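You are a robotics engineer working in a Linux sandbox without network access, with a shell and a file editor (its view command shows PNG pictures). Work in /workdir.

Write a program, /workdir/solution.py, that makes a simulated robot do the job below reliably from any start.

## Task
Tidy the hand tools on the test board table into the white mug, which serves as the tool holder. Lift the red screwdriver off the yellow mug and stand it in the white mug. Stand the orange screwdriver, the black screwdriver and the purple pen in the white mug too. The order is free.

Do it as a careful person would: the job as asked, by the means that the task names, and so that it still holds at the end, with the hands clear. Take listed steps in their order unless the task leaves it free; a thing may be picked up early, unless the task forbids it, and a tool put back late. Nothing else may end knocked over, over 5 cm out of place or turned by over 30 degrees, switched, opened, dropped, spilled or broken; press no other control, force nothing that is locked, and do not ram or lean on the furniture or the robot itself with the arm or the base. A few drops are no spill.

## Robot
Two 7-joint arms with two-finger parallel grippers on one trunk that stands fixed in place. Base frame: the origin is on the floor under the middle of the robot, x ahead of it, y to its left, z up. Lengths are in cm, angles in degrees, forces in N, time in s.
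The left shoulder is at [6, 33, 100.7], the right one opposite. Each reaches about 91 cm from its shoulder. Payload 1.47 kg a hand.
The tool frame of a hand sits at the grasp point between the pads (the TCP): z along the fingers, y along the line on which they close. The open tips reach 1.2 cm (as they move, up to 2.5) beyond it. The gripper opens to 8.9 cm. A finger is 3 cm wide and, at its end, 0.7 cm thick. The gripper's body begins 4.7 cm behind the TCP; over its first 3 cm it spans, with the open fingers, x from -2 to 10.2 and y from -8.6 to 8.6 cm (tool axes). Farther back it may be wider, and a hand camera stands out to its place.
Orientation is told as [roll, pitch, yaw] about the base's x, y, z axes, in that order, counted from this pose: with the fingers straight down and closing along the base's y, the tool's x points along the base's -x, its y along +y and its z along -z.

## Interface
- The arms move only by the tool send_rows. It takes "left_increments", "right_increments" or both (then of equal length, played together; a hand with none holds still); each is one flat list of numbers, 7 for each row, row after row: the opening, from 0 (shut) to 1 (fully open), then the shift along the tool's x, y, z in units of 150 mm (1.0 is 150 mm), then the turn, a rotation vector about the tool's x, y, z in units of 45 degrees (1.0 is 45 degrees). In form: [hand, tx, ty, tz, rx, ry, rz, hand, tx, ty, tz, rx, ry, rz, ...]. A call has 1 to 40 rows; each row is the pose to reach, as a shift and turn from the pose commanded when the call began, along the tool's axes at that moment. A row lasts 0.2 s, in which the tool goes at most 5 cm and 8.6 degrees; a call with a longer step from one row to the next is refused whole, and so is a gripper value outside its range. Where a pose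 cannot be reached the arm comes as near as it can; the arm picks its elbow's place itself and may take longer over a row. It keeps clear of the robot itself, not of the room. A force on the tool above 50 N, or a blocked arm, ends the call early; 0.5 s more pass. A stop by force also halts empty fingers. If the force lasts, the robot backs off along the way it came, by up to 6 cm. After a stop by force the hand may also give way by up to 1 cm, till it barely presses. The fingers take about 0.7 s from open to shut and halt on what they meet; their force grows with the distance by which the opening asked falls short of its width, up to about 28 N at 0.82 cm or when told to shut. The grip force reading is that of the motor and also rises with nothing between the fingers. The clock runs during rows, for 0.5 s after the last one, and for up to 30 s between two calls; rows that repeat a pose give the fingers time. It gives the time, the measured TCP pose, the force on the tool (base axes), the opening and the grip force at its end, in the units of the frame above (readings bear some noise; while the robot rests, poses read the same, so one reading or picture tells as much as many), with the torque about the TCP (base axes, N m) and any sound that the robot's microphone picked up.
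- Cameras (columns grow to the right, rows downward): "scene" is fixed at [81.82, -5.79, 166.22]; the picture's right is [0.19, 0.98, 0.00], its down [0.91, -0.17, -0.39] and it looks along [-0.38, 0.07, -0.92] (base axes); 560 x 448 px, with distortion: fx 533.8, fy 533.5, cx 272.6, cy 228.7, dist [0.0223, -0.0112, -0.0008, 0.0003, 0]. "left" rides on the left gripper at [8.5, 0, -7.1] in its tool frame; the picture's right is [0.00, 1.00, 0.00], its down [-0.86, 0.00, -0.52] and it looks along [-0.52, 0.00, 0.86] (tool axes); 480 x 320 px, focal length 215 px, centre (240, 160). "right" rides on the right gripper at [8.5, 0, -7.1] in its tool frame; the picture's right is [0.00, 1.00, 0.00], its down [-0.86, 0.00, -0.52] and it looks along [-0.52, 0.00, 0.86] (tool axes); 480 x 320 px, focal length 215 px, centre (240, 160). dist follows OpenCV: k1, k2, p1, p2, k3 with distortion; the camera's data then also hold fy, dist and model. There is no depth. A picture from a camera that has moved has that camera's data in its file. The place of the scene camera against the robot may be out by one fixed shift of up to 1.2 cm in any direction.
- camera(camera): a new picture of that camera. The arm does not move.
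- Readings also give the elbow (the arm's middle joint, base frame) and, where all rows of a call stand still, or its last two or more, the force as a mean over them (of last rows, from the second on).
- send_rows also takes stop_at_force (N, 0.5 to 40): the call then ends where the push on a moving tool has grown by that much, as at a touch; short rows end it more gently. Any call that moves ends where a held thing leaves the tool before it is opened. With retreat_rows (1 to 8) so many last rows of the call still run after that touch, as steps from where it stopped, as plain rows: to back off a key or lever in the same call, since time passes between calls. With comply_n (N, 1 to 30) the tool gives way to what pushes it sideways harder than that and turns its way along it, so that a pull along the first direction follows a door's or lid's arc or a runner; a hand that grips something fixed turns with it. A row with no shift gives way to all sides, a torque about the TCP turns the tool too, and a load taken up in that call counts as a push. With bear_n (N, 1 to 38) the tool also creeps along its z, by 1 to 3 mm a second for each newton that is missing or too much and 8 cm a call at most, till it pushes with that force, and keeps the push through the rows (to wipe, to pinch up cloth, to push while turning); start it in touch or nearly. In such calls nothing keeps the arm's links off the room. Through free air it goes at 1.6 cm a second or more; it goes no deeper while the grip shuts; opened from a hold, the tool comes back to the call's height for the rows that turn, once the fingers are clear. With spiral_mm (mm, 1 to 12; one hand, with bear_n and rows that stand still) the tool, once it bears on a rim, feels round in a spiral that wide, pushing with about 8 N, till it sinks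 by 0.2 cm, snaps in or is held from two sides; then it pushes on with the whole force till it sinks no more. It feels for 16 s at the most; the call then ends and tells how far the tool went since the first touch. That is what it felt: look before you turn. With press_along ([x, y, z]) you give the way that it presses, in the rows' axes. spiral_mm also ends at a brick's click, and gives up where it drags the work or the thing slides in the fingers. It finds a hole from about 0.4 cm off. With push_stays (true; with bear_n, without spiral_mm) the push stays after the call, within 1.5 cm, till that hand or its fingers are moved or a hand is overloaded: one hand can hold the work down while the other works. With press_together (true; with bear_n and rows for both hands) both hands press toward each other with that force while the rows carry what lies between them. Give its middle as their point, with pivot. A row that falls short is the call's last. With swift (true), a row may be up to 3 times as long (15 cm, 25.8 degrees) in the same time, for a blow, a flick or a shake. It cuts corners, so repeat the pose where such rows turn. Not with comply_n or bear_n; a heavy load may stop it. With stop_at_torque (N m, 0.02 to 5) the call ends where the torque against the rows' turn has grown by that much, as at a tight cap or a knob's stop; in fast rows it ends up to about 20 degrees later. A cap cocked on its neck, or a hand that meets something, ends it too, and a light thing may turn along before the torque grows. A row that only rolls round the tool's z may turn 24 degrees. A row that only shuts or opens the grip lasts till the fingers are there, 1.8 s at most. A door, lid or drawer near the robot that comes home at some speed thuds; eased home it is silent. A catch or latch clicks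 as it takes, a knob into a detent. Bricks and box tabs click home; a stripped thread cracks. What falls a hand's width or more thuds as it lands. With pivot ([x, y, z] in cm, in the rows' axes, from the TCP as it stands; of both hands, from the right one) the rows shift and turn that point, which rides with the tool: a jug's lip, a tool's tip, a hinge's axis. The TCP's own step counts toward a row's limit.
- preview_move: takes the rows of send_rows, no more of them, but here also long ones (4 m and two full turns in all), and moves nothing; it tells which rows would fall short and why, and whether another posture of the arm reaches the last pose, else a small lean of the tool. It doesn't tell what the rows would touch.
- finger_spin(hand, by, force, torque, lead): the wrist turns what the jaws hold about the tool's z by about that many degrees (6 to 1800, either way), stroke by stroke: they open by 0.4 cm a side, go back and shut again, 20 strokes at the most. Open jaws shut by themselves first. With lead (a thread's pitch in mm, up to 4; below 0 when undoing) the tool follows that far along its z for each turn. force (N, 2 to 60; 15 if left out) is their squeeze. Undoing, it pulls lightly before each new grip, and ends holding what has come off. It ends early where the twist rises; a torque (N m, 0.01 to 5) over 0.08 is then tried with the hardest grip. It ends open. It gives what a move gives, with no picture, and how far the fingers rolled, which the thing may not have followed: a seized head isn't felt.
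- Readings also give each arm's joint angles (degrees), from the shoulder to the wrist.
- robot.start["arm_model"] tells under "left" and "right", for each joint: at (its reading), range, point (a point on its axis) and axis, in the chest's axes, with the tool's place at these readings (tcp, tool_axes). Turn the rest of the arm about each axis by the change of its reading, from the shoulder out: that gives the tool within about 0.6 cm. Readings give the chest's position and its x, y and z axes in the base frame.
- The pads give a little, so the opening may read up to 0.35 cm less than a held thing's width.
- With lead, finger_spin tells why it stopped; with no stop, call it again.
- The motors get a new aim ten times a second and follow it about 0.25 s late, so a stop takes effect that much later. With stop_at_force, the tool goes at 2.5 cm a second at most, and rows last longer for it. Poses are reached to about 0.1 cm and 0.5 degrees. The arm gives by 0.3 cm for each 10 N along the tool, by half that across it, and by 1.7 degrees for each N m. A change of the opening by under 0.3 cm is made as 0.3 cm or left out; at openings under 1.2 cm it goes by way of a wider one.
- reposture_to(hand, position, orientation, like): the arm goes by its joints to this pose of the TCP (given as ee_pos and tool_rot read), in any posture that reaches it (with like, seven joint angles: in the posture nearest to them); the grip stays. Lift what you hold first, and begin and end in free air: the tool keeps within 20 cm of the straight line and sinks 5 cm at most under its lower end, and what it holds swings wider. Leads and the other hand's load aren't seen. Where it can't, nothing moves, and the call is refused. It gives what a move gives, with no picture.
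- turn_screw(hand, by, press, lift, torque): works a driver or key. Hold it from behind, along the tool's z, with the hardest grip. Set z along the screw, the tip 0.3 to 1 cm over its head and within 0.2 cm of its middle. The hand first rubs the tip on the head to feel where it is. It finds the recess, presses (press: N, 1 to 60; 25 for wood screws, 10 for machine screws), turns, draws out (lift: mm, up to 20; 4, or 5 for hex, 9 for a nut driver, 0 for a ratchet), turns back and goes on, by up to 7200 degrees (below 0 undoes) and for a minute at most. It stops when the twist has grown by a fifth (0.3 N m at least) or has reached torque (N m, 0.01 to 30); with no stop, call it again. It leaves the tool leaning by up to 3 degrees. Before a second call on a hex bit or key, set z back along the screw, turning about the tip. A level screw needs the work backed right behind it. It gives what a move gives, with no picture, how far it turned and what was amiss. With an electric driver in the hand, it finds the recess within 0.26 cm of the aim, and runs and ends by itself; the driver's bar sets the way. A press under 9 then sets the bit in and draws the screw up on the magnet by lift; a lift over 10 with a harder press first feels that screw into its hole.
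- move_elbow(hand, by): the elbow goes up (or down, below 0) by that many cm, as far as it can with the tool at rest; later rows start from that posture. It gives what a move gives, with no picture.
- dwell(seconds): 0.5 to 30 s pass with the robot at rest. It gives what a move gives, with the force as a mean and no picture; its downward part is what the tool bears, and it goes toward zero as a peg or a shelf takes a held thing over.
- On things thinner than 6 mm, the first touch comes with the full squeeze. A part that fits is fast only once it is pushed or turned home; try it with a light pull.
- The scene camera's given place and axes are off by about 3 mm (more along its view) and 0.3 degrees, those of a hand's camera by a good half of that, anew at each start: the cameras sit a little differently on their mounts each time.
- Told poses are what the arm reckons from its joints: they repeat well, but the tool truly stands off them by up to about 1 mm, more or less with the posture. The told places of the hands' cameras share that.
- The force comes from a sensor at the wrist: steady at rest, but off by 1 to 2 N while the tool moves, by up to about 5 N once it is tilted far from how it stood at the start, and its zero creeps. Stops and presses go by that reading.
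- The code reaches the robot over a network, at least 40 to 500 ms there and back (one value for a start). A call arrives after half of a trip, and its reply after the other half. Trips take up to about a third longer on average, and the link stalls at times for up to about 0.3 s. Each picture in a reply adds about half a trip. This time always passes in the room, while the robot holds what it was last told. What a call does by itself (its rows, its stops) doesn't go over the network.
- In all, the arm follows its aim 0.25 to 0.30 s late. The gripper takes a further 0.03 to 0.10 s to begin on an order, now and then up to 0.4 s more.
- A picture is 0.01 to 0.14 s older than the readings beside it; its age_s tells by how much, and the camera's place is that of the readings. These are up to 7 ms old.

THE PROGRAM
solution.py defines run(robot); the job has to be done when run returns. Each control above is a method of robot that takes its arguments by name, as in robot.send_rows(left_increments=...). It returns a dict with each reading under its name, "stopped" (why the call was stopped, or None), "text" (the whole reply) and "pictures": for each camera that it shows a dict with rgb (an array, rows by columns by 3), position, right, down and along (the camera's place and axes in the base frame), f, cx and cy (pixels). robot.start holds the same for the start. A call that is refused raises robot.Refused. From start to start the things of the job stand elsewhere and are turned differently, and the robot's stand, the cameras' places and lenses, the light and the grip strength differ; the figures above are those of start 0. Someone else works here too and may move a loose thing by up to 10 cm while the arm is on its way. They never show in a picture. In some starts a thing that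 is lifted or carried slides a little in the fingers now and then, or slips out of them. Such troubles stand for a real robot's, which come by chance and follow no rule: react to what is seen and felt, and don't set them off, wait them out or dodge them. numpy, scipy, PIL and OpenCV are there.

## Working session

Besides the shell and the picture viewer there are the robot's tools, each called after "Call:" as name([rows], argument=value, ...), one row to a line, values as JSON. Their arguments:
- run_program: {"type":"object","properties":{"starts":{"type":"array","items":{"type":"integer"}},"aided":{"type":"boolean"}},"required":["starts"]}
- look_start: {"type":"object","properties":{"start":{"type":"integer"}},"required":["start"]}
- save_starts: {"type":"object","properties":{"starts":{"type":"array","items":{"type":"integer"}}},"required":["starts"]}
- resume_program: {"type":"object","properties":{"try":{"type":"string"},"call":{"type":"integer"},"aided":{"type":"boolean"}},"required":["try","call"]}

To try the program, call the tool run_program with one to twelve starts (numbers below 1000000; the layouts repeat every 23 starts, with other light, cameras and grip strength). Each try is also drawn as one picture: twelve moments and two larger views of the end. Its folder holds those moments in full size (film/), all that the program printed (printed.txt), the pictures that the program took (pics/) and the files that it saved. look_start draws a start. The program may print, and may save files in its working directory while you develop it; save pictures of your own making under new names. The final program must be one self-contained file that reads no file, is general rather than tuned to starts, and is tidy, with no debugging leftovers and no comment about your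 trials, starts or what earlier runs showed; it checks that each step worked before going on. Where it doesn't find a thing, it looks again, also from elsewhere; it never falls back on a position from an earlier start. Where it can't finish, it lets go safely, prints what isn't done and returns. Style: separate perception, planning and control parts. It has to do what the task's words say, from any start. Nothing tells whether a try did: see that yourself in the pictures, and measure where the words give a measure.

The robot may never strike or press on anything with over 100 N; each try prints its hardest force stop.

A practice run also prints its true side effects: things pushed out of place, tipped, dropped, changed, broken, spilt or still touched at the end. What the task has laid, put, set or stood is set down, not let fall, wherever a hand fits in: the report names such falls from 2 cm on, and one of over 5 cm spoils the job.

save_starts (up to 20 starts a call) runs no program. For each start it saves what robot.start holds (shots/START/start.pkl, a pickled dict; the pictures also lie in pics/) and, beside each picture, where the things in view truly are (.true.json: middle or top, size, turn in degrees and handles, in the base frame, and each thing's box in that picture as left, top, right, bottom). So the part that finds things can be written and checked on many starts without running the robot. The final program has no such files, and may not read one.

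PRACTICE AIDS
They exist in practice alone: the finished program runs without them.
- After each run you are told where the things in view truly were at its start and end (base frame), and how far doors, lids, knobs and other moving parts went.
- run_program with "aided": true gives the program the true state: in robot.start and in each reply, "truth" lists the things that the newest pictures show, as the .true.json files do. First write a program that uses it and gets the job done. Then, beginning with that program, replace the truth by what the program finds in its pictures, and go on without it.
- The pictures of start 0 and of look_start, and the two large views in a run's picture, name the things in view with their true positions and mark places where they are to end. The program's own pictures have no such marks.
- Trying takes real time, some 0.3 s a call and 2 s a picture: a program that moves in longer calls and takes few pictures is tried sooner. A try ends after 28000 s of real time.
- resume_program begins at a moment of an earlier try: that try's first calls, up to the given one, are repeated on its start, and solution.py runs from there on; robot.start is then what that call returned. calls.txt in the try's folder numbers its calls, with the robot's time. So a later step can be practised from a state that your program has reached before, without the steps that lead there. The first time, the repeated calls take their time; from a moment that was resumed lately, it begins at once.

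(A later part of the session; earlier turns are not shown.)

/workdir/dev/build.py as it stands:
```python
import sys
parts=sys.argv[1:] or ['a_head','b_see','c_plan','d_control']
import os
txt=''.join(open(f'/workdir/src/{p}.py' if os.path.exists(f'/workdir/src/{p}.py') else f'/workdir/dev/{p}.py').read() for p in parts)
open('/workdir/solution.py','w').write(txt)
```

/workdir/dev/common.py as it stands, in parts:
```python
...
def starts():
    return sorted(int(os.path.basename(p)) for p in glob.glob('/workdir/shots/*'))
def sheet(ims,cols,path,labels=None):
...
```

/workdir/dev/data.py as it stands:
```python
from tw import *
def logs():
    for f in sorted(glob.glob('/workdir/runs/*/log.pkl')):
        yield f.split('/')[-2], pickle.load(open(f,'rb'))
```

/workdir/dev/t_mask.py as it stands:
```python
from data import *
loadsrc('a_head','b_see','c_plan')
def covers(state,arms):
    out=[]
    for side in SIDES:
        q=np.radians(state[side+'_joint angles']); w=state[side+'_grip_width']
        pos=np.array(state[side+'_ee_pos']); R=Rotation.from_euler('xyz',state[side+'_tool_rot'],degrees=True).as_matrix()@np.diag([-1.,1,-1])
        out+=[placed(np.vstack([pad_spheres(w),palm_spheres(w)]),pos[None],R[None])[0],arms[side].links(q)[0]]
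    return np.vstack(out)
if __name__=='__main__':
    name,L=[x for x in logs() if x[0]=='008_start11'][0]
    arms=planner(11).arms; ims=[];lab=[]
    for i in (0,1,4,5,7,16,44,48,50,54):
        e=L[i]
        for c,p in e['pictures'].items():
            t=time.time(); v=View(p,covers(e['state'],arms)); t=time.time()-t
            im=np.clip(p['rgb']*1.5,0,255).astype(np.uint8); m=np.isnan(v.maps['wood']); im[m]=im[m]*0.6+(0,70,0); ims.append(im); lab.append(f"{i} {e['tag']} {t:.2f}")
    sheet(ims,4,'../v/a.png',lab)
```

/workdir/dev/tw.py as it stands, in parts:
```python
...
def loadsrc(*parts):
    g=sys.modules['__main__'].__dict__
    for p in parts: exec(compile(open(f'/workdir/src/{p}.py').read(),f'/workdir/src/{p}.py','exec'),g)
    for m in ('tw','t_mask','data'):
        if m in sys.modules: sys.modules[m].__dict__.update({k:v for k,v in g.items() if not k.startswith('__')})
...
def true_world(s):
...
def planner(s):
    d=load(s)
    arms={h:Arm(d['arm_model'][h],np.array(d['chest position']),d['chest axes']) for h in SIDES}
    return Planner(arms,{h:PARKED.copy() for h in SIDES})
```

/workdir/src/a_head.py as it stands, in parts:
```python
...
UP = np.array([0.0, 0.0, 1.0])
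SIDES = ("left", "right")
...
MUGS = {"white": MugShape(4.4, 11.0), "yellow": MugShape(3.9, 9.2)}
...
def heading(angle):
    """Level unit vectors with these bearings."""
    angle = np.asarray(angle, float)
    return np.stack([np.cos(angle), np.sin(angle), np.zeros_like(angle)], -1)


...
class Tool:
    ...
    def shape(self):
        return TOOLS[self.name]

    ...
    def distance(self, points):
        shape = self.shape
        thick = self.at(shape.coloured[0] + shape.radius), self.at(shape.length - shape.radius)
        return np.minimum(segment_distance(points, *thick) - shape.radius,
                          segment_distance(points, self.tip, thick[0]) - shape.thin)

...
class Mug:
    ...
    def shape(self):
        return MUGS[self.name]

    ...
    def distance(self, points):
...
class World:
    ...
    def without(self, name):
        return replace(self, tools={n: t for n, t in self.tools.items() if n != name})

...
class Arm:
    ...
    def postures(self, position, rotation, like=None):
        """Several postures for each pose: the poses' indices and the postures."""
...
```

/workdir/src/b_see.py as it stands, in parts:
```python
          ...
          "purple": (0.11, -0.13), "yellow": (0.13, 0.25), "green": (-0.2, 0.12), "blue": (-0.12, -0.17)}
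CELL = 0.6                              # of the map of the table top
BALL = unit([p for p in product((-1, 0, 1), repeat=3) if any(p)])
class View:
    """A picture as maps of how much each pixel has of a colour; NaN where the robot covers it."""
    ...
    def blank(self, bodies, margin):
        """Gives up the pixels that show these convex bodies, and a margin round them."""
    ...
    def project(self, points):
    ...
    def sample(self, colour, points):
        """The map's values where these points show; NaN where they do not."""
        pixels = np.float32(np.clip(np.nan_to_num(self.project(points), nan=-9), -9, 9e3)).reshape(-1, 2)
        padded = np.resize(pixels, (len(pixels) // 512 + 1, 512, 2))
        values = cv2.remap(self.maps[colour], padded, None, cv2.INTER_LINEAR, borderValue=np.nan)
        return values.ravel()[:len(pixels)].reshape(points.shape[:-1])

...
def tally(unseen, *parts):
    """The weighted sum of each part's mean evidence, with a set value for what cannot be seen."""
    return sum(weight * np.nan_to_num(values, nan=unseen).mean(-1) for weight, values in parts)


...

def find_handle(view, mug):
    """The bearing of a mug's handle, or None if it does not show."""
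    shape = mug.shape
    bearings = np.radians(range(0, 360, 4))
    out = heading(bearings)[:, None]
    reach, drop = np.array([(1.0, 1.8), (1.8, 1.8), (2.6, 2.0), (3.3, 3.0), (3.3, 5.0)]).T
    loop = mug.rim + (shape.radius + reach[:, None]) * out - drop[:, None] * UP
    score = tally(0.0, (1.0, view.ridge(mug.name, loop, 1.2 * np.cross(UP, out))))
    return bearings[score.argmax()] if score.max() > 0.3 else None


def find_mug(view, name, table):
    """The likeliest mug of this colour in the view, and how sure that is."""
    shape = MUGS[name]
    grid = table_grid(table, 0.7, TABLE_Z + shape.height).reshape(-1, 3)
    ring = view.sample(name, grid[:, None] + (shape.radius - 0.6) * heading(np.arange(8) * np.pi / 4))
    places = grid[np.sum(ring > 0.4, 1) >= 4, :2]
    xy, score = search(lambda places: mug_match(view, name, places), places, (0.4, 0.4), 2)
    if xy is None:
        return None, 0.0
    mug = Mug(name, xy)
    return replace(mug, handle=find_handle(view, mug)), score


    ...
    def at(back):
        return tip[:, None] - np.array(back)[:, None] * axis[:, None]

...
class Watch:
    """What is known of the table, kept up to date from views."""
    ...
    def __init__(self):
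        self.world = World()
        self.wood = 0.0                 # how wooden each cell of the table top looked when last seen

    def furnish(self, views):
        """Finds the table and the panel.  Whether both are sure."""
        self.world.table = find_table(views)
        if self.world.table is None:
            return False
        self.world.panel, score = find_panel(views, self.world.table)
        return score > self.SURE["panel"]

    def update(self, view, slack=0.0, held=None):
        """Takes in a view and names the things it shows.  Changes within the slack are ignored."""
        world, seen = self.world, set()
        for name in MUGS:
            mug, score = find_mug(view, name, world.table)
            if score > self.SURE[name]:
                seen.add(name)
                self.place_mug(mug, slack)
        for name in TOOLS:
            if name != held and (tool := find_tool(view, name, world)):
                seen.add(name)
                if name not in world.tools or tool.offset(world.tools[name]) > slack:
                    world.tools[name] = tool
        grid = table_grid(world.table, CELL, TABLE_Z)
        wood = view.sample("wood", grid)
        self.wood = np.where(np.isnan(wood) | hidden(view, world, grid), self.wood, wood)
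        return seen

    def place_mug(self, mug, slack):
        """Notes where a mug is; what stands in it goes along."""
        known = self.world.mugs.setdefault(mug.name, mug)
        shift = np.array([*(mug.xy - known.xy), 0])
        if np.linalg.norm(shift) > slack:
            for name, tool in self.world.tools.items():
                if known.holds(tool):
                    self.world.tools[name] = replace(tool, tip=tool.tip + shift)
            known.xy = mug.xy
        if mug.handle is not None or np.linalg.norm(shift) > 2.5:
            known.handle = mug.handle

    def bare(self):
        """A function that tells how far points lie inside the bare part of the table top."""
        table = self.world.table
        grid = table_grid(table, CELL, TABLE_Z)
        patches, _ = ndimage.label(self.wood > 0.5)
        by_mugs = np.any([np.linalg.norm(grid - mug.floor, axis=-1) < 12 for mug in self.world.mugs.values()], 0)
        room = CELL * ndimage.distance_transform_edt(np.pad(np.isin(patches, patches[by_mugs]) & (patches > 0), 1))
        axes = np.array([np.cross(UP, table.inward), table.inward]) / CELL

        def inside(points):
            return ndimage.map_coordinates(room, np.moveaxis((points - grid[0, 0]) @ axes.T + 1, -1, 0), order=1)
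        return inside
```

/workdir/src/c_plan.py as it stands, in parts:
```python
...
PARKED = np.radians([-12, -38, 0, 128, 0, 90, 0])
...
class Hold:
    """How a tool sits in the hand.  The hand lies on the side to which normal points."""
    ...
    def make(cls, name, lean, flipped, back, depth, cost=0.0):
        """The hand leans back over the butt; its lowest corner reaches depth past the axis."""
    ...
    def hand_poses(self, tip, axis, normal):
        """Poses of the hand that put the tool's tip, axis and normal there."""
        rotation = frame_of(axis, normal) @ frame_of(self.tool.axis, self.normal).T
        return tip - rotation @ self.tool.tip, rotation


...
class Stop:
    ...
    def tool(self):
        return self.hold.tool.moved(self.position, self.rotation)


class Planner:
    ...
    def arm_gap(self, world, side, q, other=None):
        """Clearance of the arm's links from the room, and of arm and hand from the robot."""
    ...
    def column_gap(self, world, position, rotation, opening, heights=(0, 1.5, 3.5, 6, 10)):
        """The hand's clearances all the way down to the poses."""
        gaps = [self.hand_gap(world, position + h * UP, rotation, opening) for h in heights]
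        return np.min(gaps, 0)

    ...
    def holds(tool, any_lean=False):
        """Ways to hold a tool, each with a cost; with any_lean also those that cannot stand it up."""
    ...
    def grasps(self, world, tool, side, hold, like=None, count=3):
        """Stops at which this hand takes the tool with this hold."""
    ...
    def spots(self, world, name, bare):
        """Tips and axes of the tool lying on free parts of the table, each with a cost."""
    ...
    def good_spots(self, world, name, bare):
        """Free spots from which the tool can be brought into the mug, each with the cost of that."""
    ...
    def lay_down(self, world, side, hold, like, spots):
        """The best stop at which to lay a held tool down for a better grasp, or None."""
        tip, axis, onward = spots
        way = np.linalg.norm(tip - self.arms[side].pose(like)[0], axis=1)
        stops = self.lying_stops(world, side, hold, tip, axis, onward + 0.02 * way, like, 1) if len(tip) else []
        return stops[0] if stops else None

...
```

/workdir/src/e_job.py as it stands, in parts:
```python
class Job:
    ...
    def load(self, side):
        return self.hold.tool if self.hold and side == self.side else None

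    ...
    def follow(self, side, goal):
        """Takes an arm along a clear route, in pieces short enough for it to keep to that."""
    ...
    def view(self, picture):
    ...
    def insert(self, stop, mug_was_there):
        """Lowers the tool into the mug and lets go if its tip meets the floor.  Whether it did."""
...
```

View /workdir/v/a.png

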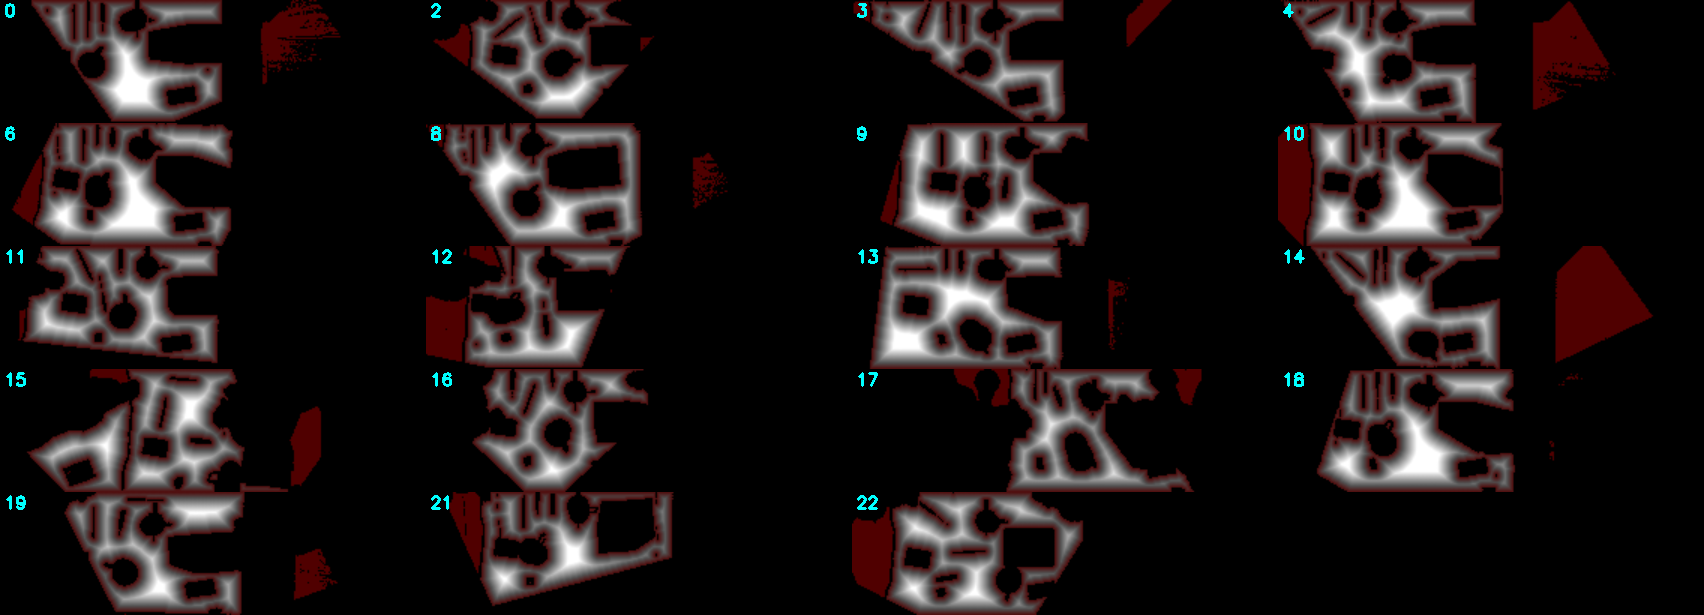

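```bash
cd /workdir; python - <<'E'
p='src/b_see.py'; s=open(p).read()
s=s.replace('''        """A function that tells how far points lie inside the bare part of the table top."""
''','''        """A function that tells how far points lie inside the part of the table that is bare but for the tools."""
''')
s=s.replace('''        patches, _ = ndimage.label(self.wood > 0.5)
''','''        under_tools = [tool.distance(grid) < 0.9 for tool in self.world.tools.values()]
        patches, _ = ndimage.label(np.any([self.wood > 0.5, *under_tools], 0))
''')
open(p,'w').write(s)
E
cd dev; time OMP_NUM_THREADS=1 python t_plan.py 9 32 11 34 16 39 21 2 25 12 35 38
```

```text
9 | r l b35 c2.4 v0.8+0.9/1.4 r1 orange NONE b relay r b-160 | b r b35 c3.4 v1.2+0.7/1.7 r2 p relay r b-160 | p r b35 c4.1 v0.8+0.7/1.1 r2
32 | r l b35 c2.4 v0.8+0.9/1.4 r1 orange NONE b relay r b-160 | b r b35 c3.4 v1.2+0.7/1.7 r2 p relay r b-160 | p r b35 c4.1 v0.8+0.7/1.0 r2
11 | r r b0 c7.0 v1.0+0.8/1.3 r1 o relay r b-14 | o r b35 c2.9 v0.9+0.6/1.3 r1 b relay r b180 | b r b45 c4.4 v1.2+1.0/2.0 r1 | p r b35 c6.8 v0.5+0.7/0.9 r1
34 r relay r b-14 | r r b25 c2.3 v0.6+0.8/1.0 r1 orange NONE black NONE | p r b25 c4.0 v0.5+0.7/1.0 r1
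16 | r r b0 c6.8 v0.7+1.0/1.6 r1 | o r b35 c8.4 v2.6+0.7/2.7 r3 b relay r b-160 | b r b45 c3.4 v0.7+0.7/1.3 r1 p relay r b-14 | p r b45 c4.7 v0.6+1.0/1.5 r1
39 | r r b0 c6.9 v0.8+1.0/1.6 r2 | o r b35 c8.5 v2.6+0.7/2.7 r3 b relay r b-160 | b r b45 c3.4 v0.7+0.7/1.3 r1 p relay r b-14 | p r b35 c4.7 v0.9+1.0/1.4 r1
21 | r r b0 c6.7 v0.9+0.8/1.4 r1 o relay r b-14 | o r b35 c2.5 v0.6+0.5/0.9 r1 b relay r b-14 | b r b45 c3.3 v0.8+0.6/1.3 r1 p relay r b-14 | p r b35 c4.7 v0.6+0.7/1.0 r1
2 | r r b0 c5.8 v0.8+0.8/1.3 r2 o relay r b-14 | o r b45 c2.5 v0.7+0.6/1.1 r1 | b r b12 c6.7 v0.6+0.9/1.2 r1 | p r b35 c7.5 v1.5+1.1/2.5 r2
25 | r r b0 c5.7 v0.8+0.8/1.3 r2 orange NONE | b r b12 c5.9 v0.9+0.7/1.4 r1 | p r b12 c7.0 v0.7+0.7/1.0 r1
12 | r r b0 c6.0 v0.9+1.0/1.6 r1 | o r b166 c5.9 v0.8+0.7/1.1 r1 | b r b12 c8.3 v1.1+0.9/1.4 r1 | p r b35 c5.8 v0.8+0.9/1.5 r1
35 | r r b0 c6.1 v0.9+1.0/1.6 r1 | o r b166 c4.8 v0.8+0.7/1.1 r1 | b r b12 c8.3 v1.1+0.9/1.4 r1 | p r b35 c5.8 v0.8+0.9/1.6 r1
38 | r r b35 c3.6 v1.3+1.3/1.3 r2 | o r b35 c4.4 v0.6+0.7/1.0 r1 | b r b45 c6.0 v1.5+0.8/1.7 r2 | p r b25 c11.2 v1.3+1.3/2.1 r2
real	0m57.371s
user	1m50.847s
sys	0m0.762s
```

```bash
cd /workdir/dev; cat > /tmp/d2.py <<'E'
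import sys; sys.path.insert(0,'/workdir/dev')
from t_mask import *
loadsrc('a_head','b_see','c_plan')
np.set_printoptions(precision=1,suppress=True,linewidth=170)
D=lambda q:np.degrees(q).round().astype(int)
def beta(g): a=g.hold.tool.axis; return np.degrees(np.arctan2(a[2],a[0]))
for s,n in ((9,'orange'),(25,'orange'),(34,'orange'),(34,'black')):
    d=load(s); P=planner(s)
    V={c:View(p,covers(d,P.arms)) for c,p in d['pictures'].items()}
    W=Watch(); W.furnish(list(V.values())); W.update(V['scene']); w=W.world; del w.tools['red']
    t=w.tools[n]; print(s,n,t.tip,t.butt,'shoulder',P.arms['right'].shoulder, w.mugs['white'].xy)
    sp=P.spots(w,n,W.bare()); gs=P.good_spots(w,n,W.bare()); print('  spots',len(sp[0]),len(gs[0]))
    for side,hold in product(SIDES,P.holds(t,True)):
        g=P.grasps(w,t,side,hold,count=1)
        if g:
            r=P.lay_down(w,side,hold,g[0].above,gs); r2=P.lay_down(w,side,hold,g[0].above,sp)
            print('  ',side,round(beta(g[0])),f'{g[0].cost:.1f}',D(g[0].above),r and (round(r.cost,1),r.tool.tip,r.tool.axis),r2 and round(r2.cost,1))
E
python /tmp/d2.py
```

```text
9 orange [51.4 19.2 73.9] [63.5 28.  73.9] shoulder [  6.  -33.  100.7] [68.9 17.1]
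  spots 119 17
25 orange [ 45.8 -35.5  73.9] [ 30.8 -35.5  73.9] shoulder [  6.  -33.  100.7] [ 54.9 -30.3]
  spots 16 3
34 orange [ 41.1 -36.   73.9] [ 26.1 -35.8  73.9] shoulder [  6.  -33.  100.7] [ 51.6 -34.1]
  spots 45 9
34 black [ 36.2 -44.3  73.9] [ 50.9 -41.4  73.9] shoulder [  6.  -33.  100.7] [ 51.6 -34.1]
  spots 46 9
```

```bash
cd /workdir/dev; cat > /tmp/d2.py <<'E'
import sys; sys.path.insert(0,'/workdir/dev')
from t_mask import *
loadsrc('a_head','b_see','c_plan')
np.set_printoptions(precision=1,suppress=True,linewidth=170)
D=lambda q:np.degrees(q).round().astype(int)
def beta(h): a=h.tool.axis; return np.degrees(np.arctan2(a[2],a[0]))
ims=[]
for s,n in ((9,'orange'),(25,'orange'),(34,'orange'),(34,'black')):
    d=load(s); P=planner(s)
    V={c:View(p,covers(d,P.arms)) for c,p in d['pictures'].items()}
    W=Watch(); W.furnish(list(V.values())); W.update(V['scene']); w=W.world; del w.tools['red']
    t=w.tools[n]; print(s,n,t.tip,t.butt,{k:(m.xy,m.handle) for k,m in w.mugs.items()})
    c=V['scene'].project(t.at(8)).astype(int); ims.append(cv2.resize(np.pad(d['pictures']['scene']['rgb'],((130,130),(130,130),(0,0)))[c[1]:c[1]+260,c[0]:c[0]+260],None,fx=1.6,fy=1.6))
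    for lean,fl in ((45,0),(25,0),(12,0),(0,0),(-14,0),(-30,0),(14,1),(0,1),(-20,1),(-40,1)):
      o=f'  {lean:3d} {fl}'
      for back in (13,10.5,9,7.6):
        hold=Hold.make(n,np.radians(lean),fl,back,0.8)
        pos,R=hold.hand_poses(t.tip,t.axis,UP[None])
        wo=w.without(n); firm,loose=P.column_gap(wo,pos,R,hold.opening)
        what={k:min(P.column_gap(ww,pos,R,hold.opening)[0]) for k,ww in (('P',World(None,w.panel)),('w',World(mugs={'white':w.mugs['white']})),('y',World(mugs={'yellow':w.mugs['yellow']})))}
        k=min(what,key=what.get)
        o+=f' | {firm[0]:4.1f}{k if what[k]<firm[0]+.01 else "t"}'
        for side in SIDES:
            i,q=P.arms[side].postures(pos,R)
            if not len(q): o+='      -'; continue
            tr,fine=P.arms[side].follow(q,np.full((len(q),1),16.5)*UP)
            cl=P.arm_gap(wo,side,tr[:,::2].reshape(-1,7),PARKED).reshape(len(q),-1).min(1)
            o+=f' {cl[fine].max():6.1f}' if fine.any() else f' f{cl.max():5.1f}'
      print(o)
sheet(ims,4,'/workdir/v/a.png')
E
python /tmp/d2.py
```

```text
9 orange [51.4 19.2 73.9] [63.5 28.  73.9] {'white': (array([68.9, 17.1]), None), 'yellow': (array([45.6, 17. ]), np.float64(2.3736477827122884))}
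   45 0 | -3.5t      -      - | -1.8w   -4.2      - | -2.0w   -2.2      - | -2.1w   -0.6      -
   25 0 | -1.7w    2.9      - | -2.1w    2.8      - | -2.1w    2.6      - | -1.9w    2.2      -
   12 0 | -2.0w    2.0      - | -2.1w    0.9      - | -2.0w    0.5      - | -1.6w    0.2      -
    0 0 | -2.0w   -0.2      - | -1.9w   -0.8      - | -1.5w   -1.2      - | -1.4w   -1.6      -
  -14 0 | -2.0w   -2.2      - | -1.5w   -2.9      - | -2.2y   -3.3 f  1.7 | -1.8y   -3.6    1.8
  -30 0 | -1.6w   -4.4   -2.1 | -1.7y   -4.7   -1.3 | -2.2y   -4.8   -0.7 | -1.0y   -4.6   -0.1
   14 1 | -2.0w    2.7      - | -2.1w    1.2      - | -2.0w    0.6      - | -1.7w    0.3      -
    0 1 | -2.0w   -0.2      - | -1.9w   -0.9      - | -1.5w   -1.2      - | -1.4w   -1.6      -
  -20 1 | -1.9w   -2.9      - | -1.5w   -3.7 f  0.4 | -1.1w   -4.0    0.6 | -0.1w   -4.0    0.9
  -40 1 | -1.5w   -4.5   -3.2 | -1.0w   -4.7   -1.8 | -1.9y   -3.7   -0.9 | -2.7y   -2.7   -0.1
25 orange [ 45.8 -35.5  73.9] [ 30.8 -35.5  73.9] {'white': (array([ 54.9, -30.3]), np.float64(1.6755160819145565)), 'yellow': (array([ 38.5, -24.8]), None)}
   45 0 |  1.5y   -8.2      - | -0.4y   -6.0      - | -1.5y   -5.1      - | -1.5y   -4.9      -
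   25 0 |  0.3y   -6.7      - | -1.5y   -9.0    4.3 | -1.5y f-10.2 f  5.7 | -1.7y f-10.9 f  5.6
   12 0 | -0.5y f -9.8      - | -1.5y      -      - | -1.5y      -    4.5 | -1.6y      -    4.9
    0 0 | -1.5y      -    4.9 | -1.6y      -    6.0 | -1.6y      -    7.4 | -1.6y      -    7.4
  -14 0 | -1.7y      -    7.7 | -1.7y      -    7.8 | -1.7y      -    7.7 | -1.7y      -    7.7
  -30 0 | -2.4y      -    7.3 | -2.4y      -    7.5 | -2.4y      -    7.5 | -1.9y      -    6.7
   14 1 | -0.3y f -9.5 f  4.3 | -1.5y      -      - | -1.5y      -    3.6 | -1.7y      -    4.7
    0 1 | -1.5y      -    4.9 | -1.6y      -    6.3 | -1.6y      -    7.6 | -1.6y      -    8.0
  -20 1 | -1.9y      - f  8.2 | -1.9y      - f  7.9 | -1.9y      - f  7.8 | -1.9y      - f  7.8
  -40 1 | -2.4y      - f  6.1 | -2.4y      - f  5.0 | -2.2y      -    1.8 | -1.9y      -    1.5
34 orange [ 41.1 -36.   73.9] [ 26.1 -35.8  73.9] {'white': (array([ 51.6, -34.1]), None), 'yellow': (array([ 33.5, -25.2]), None)}
   45 0 |  1.3y  -12.6      - | -0.8y  -10.2      - | -1.5y   -8.8      - | -1.5y   -7.4      -
   25 0 | -0.1y   -5.9      - | -1.5y   -5.0      - | -1.5y   -6.1      - | -1.9y   -7.4    2.6
   12 0 | -0.9y f -6.6      - | -1.5y f -8.4      - | -1.5y f -9.3 f  4.8 | -1.6y      -      -
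    0 0 | -1.5y      -      - | -1.6y      -      - | -1.6y      -    4.7 | -1.6y      -    5.2
  -14 0 | -1.7y      -    5.9 | -1.7y      -    7.8 | -2.2w      -    7.1 | -2.4w      -    7.0
  -30 0 | -2.4y      -    7.1 | -2.4y      -    7.5 | -2.4w      -    7.6 | -2.4w      -    6.9
   14 1 | -0.7y   -5.9      - | -1.5y f -8.0 f  2.2 | -1.5y f -8.9 f  3.6 | -1.7y f -9.7 f  4.9
    0 1 | -1.5y      -      - | -1.6y      -      - | -1.6y      -    4.8 | -1.6y      -    5.2
  -20 1 | -1.9y      -    5.4 | -1.9y      -    7.9 | -1.9y      -    7.8 | -1.8y      - f  7.9
  -40 1 | -2.4y      - f  6.2 | -2.4y      - f  4.8 | -2.2y      - f  4.1 | -2.5w      - f  3.5
34 black [ 36.2 -44.3  73.9] [ 50.9 -41.4  73.9] {'white': (array([ 51.6, -34.1]), None), 'yellow': (array([ 33.5, -25.2]), None)}
   45 0 | -3.8w      -    4.1 | -3.8w      -    3.1 | -3.8w      -    1.1 | -3.8w      -    0.6
   25 0 | -3.3w      -    3.2 | -3.3w      -    3.3 | -3.2w      -    3.5 | -2.5w      -    3.8
   12 0 | -3.3w      -    4.1 | -3.2w      -    4.9 | -2.4w      -    5.5 | -2.4w      -    6.2
    0 0 | -3.3w      -    5.5 | -2.4w      -    6.9 | -2.4w      -    7.9 | -1.3w      -    8.5
  -14 0 | -2.4w      -    7.0 | -2.0w      -    6.8 | -0.7w      -    6.9 |  0.6w      -    6.9
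  -30 0 | -2.4w      -    5.9 | -0.8w      -    7.5 | -0.4w      -    8.0 |  0.7w      -    8.2
   14 1 | -3.3w      -    4.8 | -3.3w      -    5.5 | -2.5w      -    6.1 | -2.4w      -    6.6
    0 1 | -3.3w      -    6.2 | -2.4w      -    7.5 | -2.4w      -    8.4 | -1.8w      -    8.5
  -20 1 | -2.4w      -    5.9 | -1.5w      -    5.7 | -0.3w      -    6.3 |  0.9w      -    7.3
  -40 1 | -1.7w      -    8.5 | -0.6w      -    8.5 | -0.4w      -    7.7 |  0.7w      -    6.7
```

View /workdir/v/a.png

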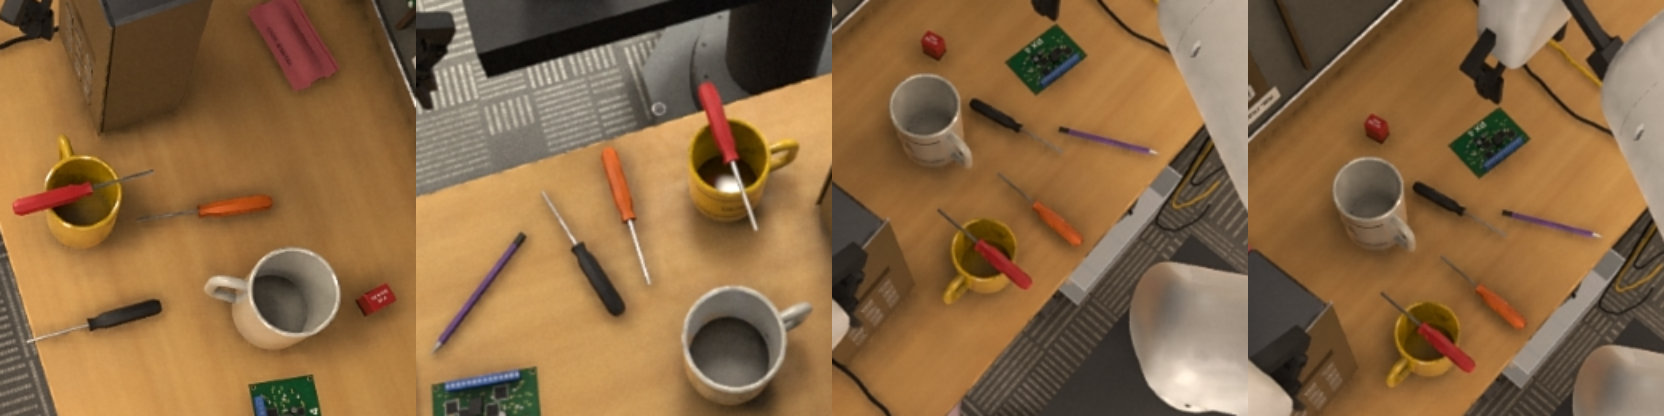

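```bash
cd /workdir/dev; cat > /tmp/d3.py <<'E'
import sys; sys.path.insert(0,'/workdir/dev')
from t_mask import *
loadsrc('a_head','b_see','c_plan')
np.set_printoptions(precision=2,suppress=True,linewidth=170)
ims=[]
for s,n in ((25,'yellow'),(34,'yellow'),(29,'yellow'),(38,'yellow'),(17,'yellow'),(25,'white'),(34,'white'),(9,'white'),(6,'white'),(4,'white'),(31,'white'),(10,'white')):
    d=load(s); P=planner(s); w=true_world(s)
    v=View(d['pictures']['scene'],covers(d,P.arms)); m,_=find_mug(v,n,w.table); sh=m.shape
    z=4; im=cv2.resize(d['pictures']['scene']['rgb'],None,fx=z,fy=z,interpolation=cv2.INTER_CUBIC)
    mp=cv2.resize(np.uint8(np.nan_to_num(v.maps[n])*255),None,fx=z,fy=z)[...,None].repeat(3,2)
    out=heading(w.mugs[n].handle); a=np.linspace(-1.3,1.3,9)
    loop=m.floor+(sh.height/2-0.6)*UP+(sh.radius+0.3+3.1*np.cos(a))[:,None]*out+(0.3*sh.height*np.sin(a))[:,None]*UP
    for p in (v.project(loop)+.5)*z:
        for i in(im,mp): cv2.circle(i,tuple(p.astype(int)),2,(255,0,0),-1)
    c=(v.project(m.rim-4*UP+2*out)*z).astype(int)
    ims.append(np.hstack([np.pad(i,((200,200),(200,200),(0,0)))[c[1]:c[1]+400,c[0]:c[0]+400][50:350,50:350] for i in(im,mp)]))
sheet(ims,3,'/workdir/v/a.png')
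E
python /tmp/d3.py
```

```text
(no output)
```

View /workdir/v/a.png

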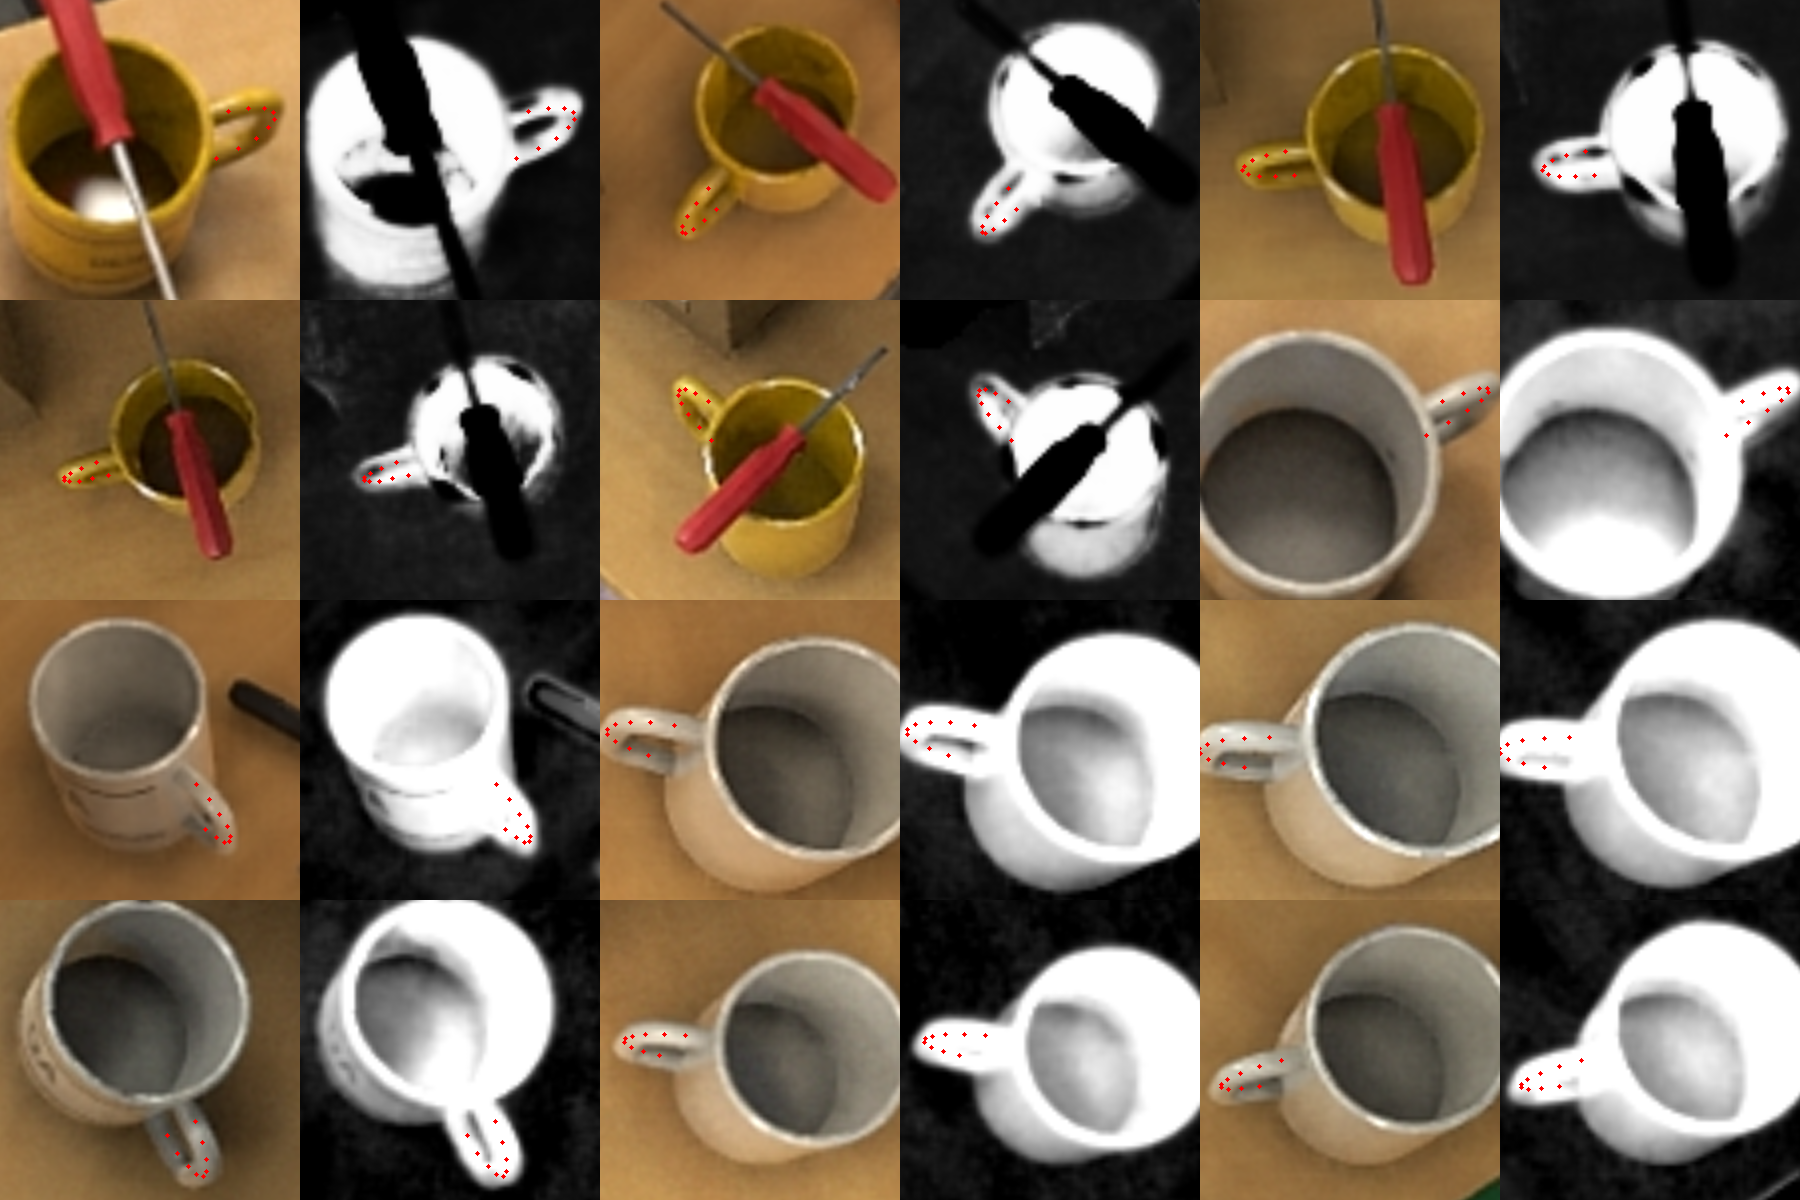

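```bash
cd /workdir; python - <<'E'
p='src/b_see.py'; s=open(p).read()
a=s.index('    bearings = np.radians(range(0, 360, 4))\n    out = heading(bearings)[:, None]'); b=s.index('def find_mug')
s=s[:a]+'''    bearings, arc = np.radians(range(0, 360, 4)), np.linspace(-0.8, 0.8, 7)[:, None]
    loop = (mug.rim + (shape.radius + 0.3 + 3.1 * np.cos(arc)) * heading(bearings)[:, None]
            - (0.5 + 0.3 * np.sin(arc)) * shape.height * UP)
    colour = view.sample(mug.name, loop)
    flanks = [np.roll(colour, steps, 0) for steps in (-6, 6)]
    score = tally(0.0, (0.5, colour - np.maximum(*flanks)), (0.5, colour - np.mean(flanks, 0)))
    score = ndimage.uniform_filter1d(score, 3, mode="wrap")
    return bearings[score.argmax()] if score.max() > 0.3 else None


'''+s[b:]
open(p,'w').write(s)
E
cd dev; cat > /tmp/d3.py <<'E'
import sys; sys.path.insert(0,'/workdir/dev')
from t_mask import *
loadsrc('a_head','b_see','c_plan')
src=open('/workdir/src/b_see.py').read(); a=src.index('def find_handle'); b=src.index('def find_mug')
exec(src[a:b].replace('find_handle','fh').replace('return bearings[score.argmax()] if score.max() > 0.3 else None','return bearings[score.argmax()],score.max()'))
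from multiprocessing import Pool
def wrap(a,p=360): return (np.degrees(a)+p/2)%p-p/2
def one(a):
    s,pic,st,tag=a; w=true_world(s); v=View(pic,covers(st,planner(s).arms)); out=[]
    for n in MUGS:
        m,sc=find_mug(v,n,w.table)
        if m is None: continue
        h,hs=fh(v,m); out.append((s,tag,n,sc,np.linalg.norm(m.xy-w.mugs[n].xy),wrap(h-w.mugs[n].handle),hs))
    return out
if __name__=='__main__':
    cv2.setNumThreads(1)
    J=[(s,load(s)['pictures']['scene'],load(s),'start scene') for s in starts()]
    for name,L in logs():
        if name[:3] in('007','008'):
            J+=[(int(name.split('start')[1]),p,e['state'],e['tag'].split()[0]+' '+('scene' if c=='scene' else 'hand')) for e in L for c,p in e['pictures'].items() if e['tag'].split()[0] in('hover','near','mug','mid','above','down')]
    with Pool(2) as P: R=sum(P.map(one,J),[])
    for n in MUGS:
      for tag in sorted({r[1] for r in R}):
        S=[r for r in R if r[1]==tag and r[2]==n]; ok=[r for r in S if r[3]>Watch.SURE[n]]
        print(n,tag,len(S),'sure',len(ok),'err',np.round(sorted(r[4] for r in ok)[-3:],1),'minscore',np.round(sorted(r[3] for r in ok)[:2],2),'false',np.round(sorted(r[3] for r in S if r[4]>2.5)[-2:],2),
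              '| h good',np.round(sorted(r[6] for r in ok if abs(r[5])<14)[:3],2),'bad',[(round(r[5]),round(float(r[6]),2)) for r in sorted([r for r in ok if abs(r[5])>=14],key=lambda r:-r[6])[:3]])
E
OMP_NUM_THREADS=1 python /tmp/d3.py
```

```text
white above hand 30 sure 7 err [0.3 0.3 0.4] minscore [0.34 0.34] false [0.19 0.21] | h good [0.32 0.49] bad [(61, 0.32), (48, 0.26), (125, 0.23)]
white above scene 30 sure 13 err [0.8 0.8 1.3] minscore [0.33 0.34] false [0.23 0.26] | h good [0.04 0.13 0.18] bad [(136, 0.52)]
white down hand 24 sure 0 err [] minscore [] false [0.23 0.26] | h good [] bad []
white hover hand 39 sure 12 err [0.3 0.5 0.5] minscore [0.35 0.44] false [0.16 0.19] | h good [0.28 0.29 0.4 ] bad [(-51, 0.73), (-115, 0.63), (39, 0.6)]
white mid hand 28 sure 9 err [0.4 0.4 0.4] minscore [0.34 0.36] false [0.16 0.19] | h good [] bad [(-104, 0.93), (-171, 0.71), (79, 0.71)]
white mug hand 31 sure 31 err [0.3 0.3 0.4] minscore [0.43 0.44] false [] | h good [0.35 0.37 0.51] bad []
white near hand 28 sure 2 err [0.3 0.4] minscore [0.36 0.37] false [0.16 0.17] | h good [0.43 0.47] bad []
white start scene 33 sure 33 err [1.5 1.5 1.7] minscore [0.4  0.43] false [] | h good [0.47 0.53 0.62] bad []
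yellow above hand 12 sure 7 err [0.3 0.3 0.4] minscore [0.31 0.32] false [0.12 0.14] | h good [0.56] bad [(-139, 0.36), (-130, 0.33), (-151, 0.31)]
yellow above scene 24 sure 24 err [1.1 1.1 1.4] minscore [0.37 0.37] false [] | h good [0.46 0.47 0.49] bad []
yellow down hand 6 sure 2 err [0.2 0.3] minscore [0.36 0.38] false [0.04 0.11] | h good [0.62] bad [(121, 0.24)]
yellow hover hand 36 sure 33 err [0.6 0.6 0.6] minscore [0.36 0.38] false [0.09 0.1 ] | h good [0.02 0.16 0.22] bad [(-126, 0.38), (-122, 0.33), (-122, 0.33)]
yellow mid hand 8 sure 5 err [0.3 0.4 0.5] minscore [0.27 0.38] false [0.06 0.18] | h good [0.39 0.55] bad [(-138, 0.85), (-138, 0.65), (-91, 0.25)]
yellow mug hand 30 sure 28 err [0.4 0.4 0.5] minscore [0.27 0.28] false [0.12] | h good [0.23 0.24 0.28] bad [(82, 0.85), (94, 0.83), (97, 0.77)]
yellow near hand 16 sure 11 err [0.3 0.3 0.4] minscore [0.37 0.38] false [0.11 0.12] | h good [0.3  0.4  0.55] bad [(149, 0.22), (-67, 0.22), (-63, 0.11)]
yellow start scene 33 sure 33 err [1.6 1.6 1.6] minscore [0.29 0.29] false [] | h good [0.41 0.41 0.44] bad [(-118, 0.12)]
```

```bash
cd /workdir; python - <<'E'
p='src/b_see.py'; s=open(p).read()
a=s.index('def find_handle'); b=s.index('def find_mug')
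s=s[:a]+'''def handle_match(view, mug):
    """Evidence for and against a mug's handle at each of the bearings."""
    shape, arc = mug.shape, np.linspace(-0.8, 0.8, 7)[:, None]
    circle = (shape.radius + 0.3) * heading(BEARINGS)
    view = copy(view)
    view.blank([np.vstack([mug.rim + circle, mug.rim + circle - shape.height * UP])], 1)
    colour = view.sample(mug.name, mug.rim + (shape.radius + 0.3 + 3.1 * np.cos(arc)) * heading(BEARINGS)[:, None]
                         - (0.5 + 0.3 * np.sin(arc)) * shape.height * UP)
    flanks = np.nan_to_num([np.roll(colour, steps, 0) for steps in (-6, 6)], nan=0.4)
    score = tally(0.0, (0.5, colour - flanks.max(0) - 0.1), (0.5, colour - flanks.mean(0) - 0.1))
    return ndimage.uniform_filter1d(score, 3, mode="wrap")


'''+s[b:]
s=s.replace('''    if xy is None:
        return None, 0.0
    mug = Mug(name, xy)
    return replace(mug, handle=find_handle(view, mug)), score
''','''    return (Mug(name, xy) if xy is not None else None), score
''')
s=s.replace('''CELL = 0.6 ''','''BEARINGS = np.radians(range(0, 360, 4))
CELL = 0.6 ''')
s=s.replace('''                self.place_mug(mug, slack)
''','''                self.place_mug(mug, handle_match(view, mug), slack)
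''')
s=s.replace('''        self.wood = 0.0    ''','''        self.handles = dict.fromkeys(MUGS, 0.0)         # the evidence so far for each bearing
        self.wood = 0.0    ''')
s=s.replace('''    def place_mug(self, mug, slack):''','''    def place_mug(self, mug, handle, slack):''')
s=s.replace('''        if mug.handle is not None or np.linalg.norm(shift) > 2.5:
            known.handle = mug.handle
''','''        evidence = self.handles[mug.name] = handle + 0.9 * self.handles[mug.name] * (np.linalg.norm(shift) < 2.5)
        known.handle = BEARINGS[evidence.argmax()] if evidence.max() > 0.2 else None
''')
open(p,'w').write(s)
E
cd dev; sed -i '/^src=open/d;/^exec(src/d' /tmp/d3.py; sed -i 's/h,hs=fh(v,m);/ev=handle_match(v,m); h,hs=BEARINGS[ev.argmax()],ev.max();/' /tmp/d3.py; OMP_NUM_THREADS=1 python /tmp/d3.py | sed 's/err.*|/|/'
```

```text
white above hand 30 sure 7 | h good [0.16 0.46] bad [(85, 0.04), (76, 0.04), (-175, 0.0)]
white above scene 30 sure 13 | h good [0.   0.16 0.21] bad [(140, 0.28)]
white down hand 24 sure 0 | h good [] bad []
white hover hand 39 sure 12 | h good [0.   0.01 0.01] bad [(85, 0.05), (-51, 0.0)]
white mid hand 28 sure 9 | h good [0.   0.03 0.04] bad [(-176, 0.0), (-47, 0.0), (-97, 0.0)]
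white mug hand 31 sure 31 | h good [0.29 0.32 0.34] bad []
white near hand 28 sure 2 | h good [] bad [(-161, 0.03), (-161, 0.03)]
white start scene 33 sure 33 | h good [0.11 0.37 0.38] bad []
yellow above hand 12 sure 7 | h good [0.18 0.28 0.3 ] bad [(-135, 0.0), (-107, 0.0), (-135, 0.0)]
yellow above scene 24 sure 24 | h good [0.3  0.3  0.31] bad []
yellow down hand 6 sure 2 | h good [0.5] bad [(-107, 0.0)]
yellow hover hand 36 sure 33 | h good [0.   0.01 0.15] bad [(-55, 0.0), (-47, 0.0), (-90, 0.0)]
yellow mid hand 8 sure 5 | h good [0.   0.08 0.43] bad [(-111, 0.0), (18, 0.0)]
yellow mug hand 30 sure 28 | h good [0.   0.01 0.03] bad [(-103, 0.0), (-38, 0.0), (-62, 0.0)]
yellow near hand 16 sure 11 | h good [0.3  0.45 0.45] bad [(-67, 0.0), (-75, 0.0), (-79, 0.0)]
yellow start scene 33 sure 33 | h good [0.21 0.24 0.31] bad [(-66, 0.0)]
```

```bash
cd /workdir/dev; OMP_NUM_THREADS=1 python t_plan.py 9 32 34 25; python build.py a_head b_see c_plan d_hands e_job spy
```

```text
9 | r l b35 c2.4 v0.8+0.9/1.4 r1 | o l b25 c3.7 v1.0+0.6/1.1 r2 b relay r b-160 | b r b45 c4.3 v0.8+0.7/0.9 r2 p relay r b-160 | p r b35 c5.4 v0.8+0.7/0.9 r2
32 | r l b35 c2.4 v0.8+0.9/1.4 r1 | o l b25 c3.7 v1.0+0.6/1.1 r2 b relay r b-160 | b r b45 c4.2 v0.8+0.7/0.9 r2 p relay r b-160 | p r b35 c5.4 v0.8+0.7/0.9 r2
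34 | r r b0 c7.4 v1.0+0.8/1.3 r1 o relay r b-14 | o r b35 c2.7 v0.9+0.9/1.4 r1 b relay r b0 | b r b35 c4.2 v0.7+0.6/1.1 r1 | p r b35 c4.4 v0.9+0.9/1.6 r1
25 | r r b0 c5.7 v0.8+0.8/1.3 r2 | o r b0 c9.8 v1.6+1.1/1.9 r3 | b r b12 c6.6 v0.7+1.0/1.1 r1 | p r b12 c8.3 v0.9+1.2/1.8 r1
```

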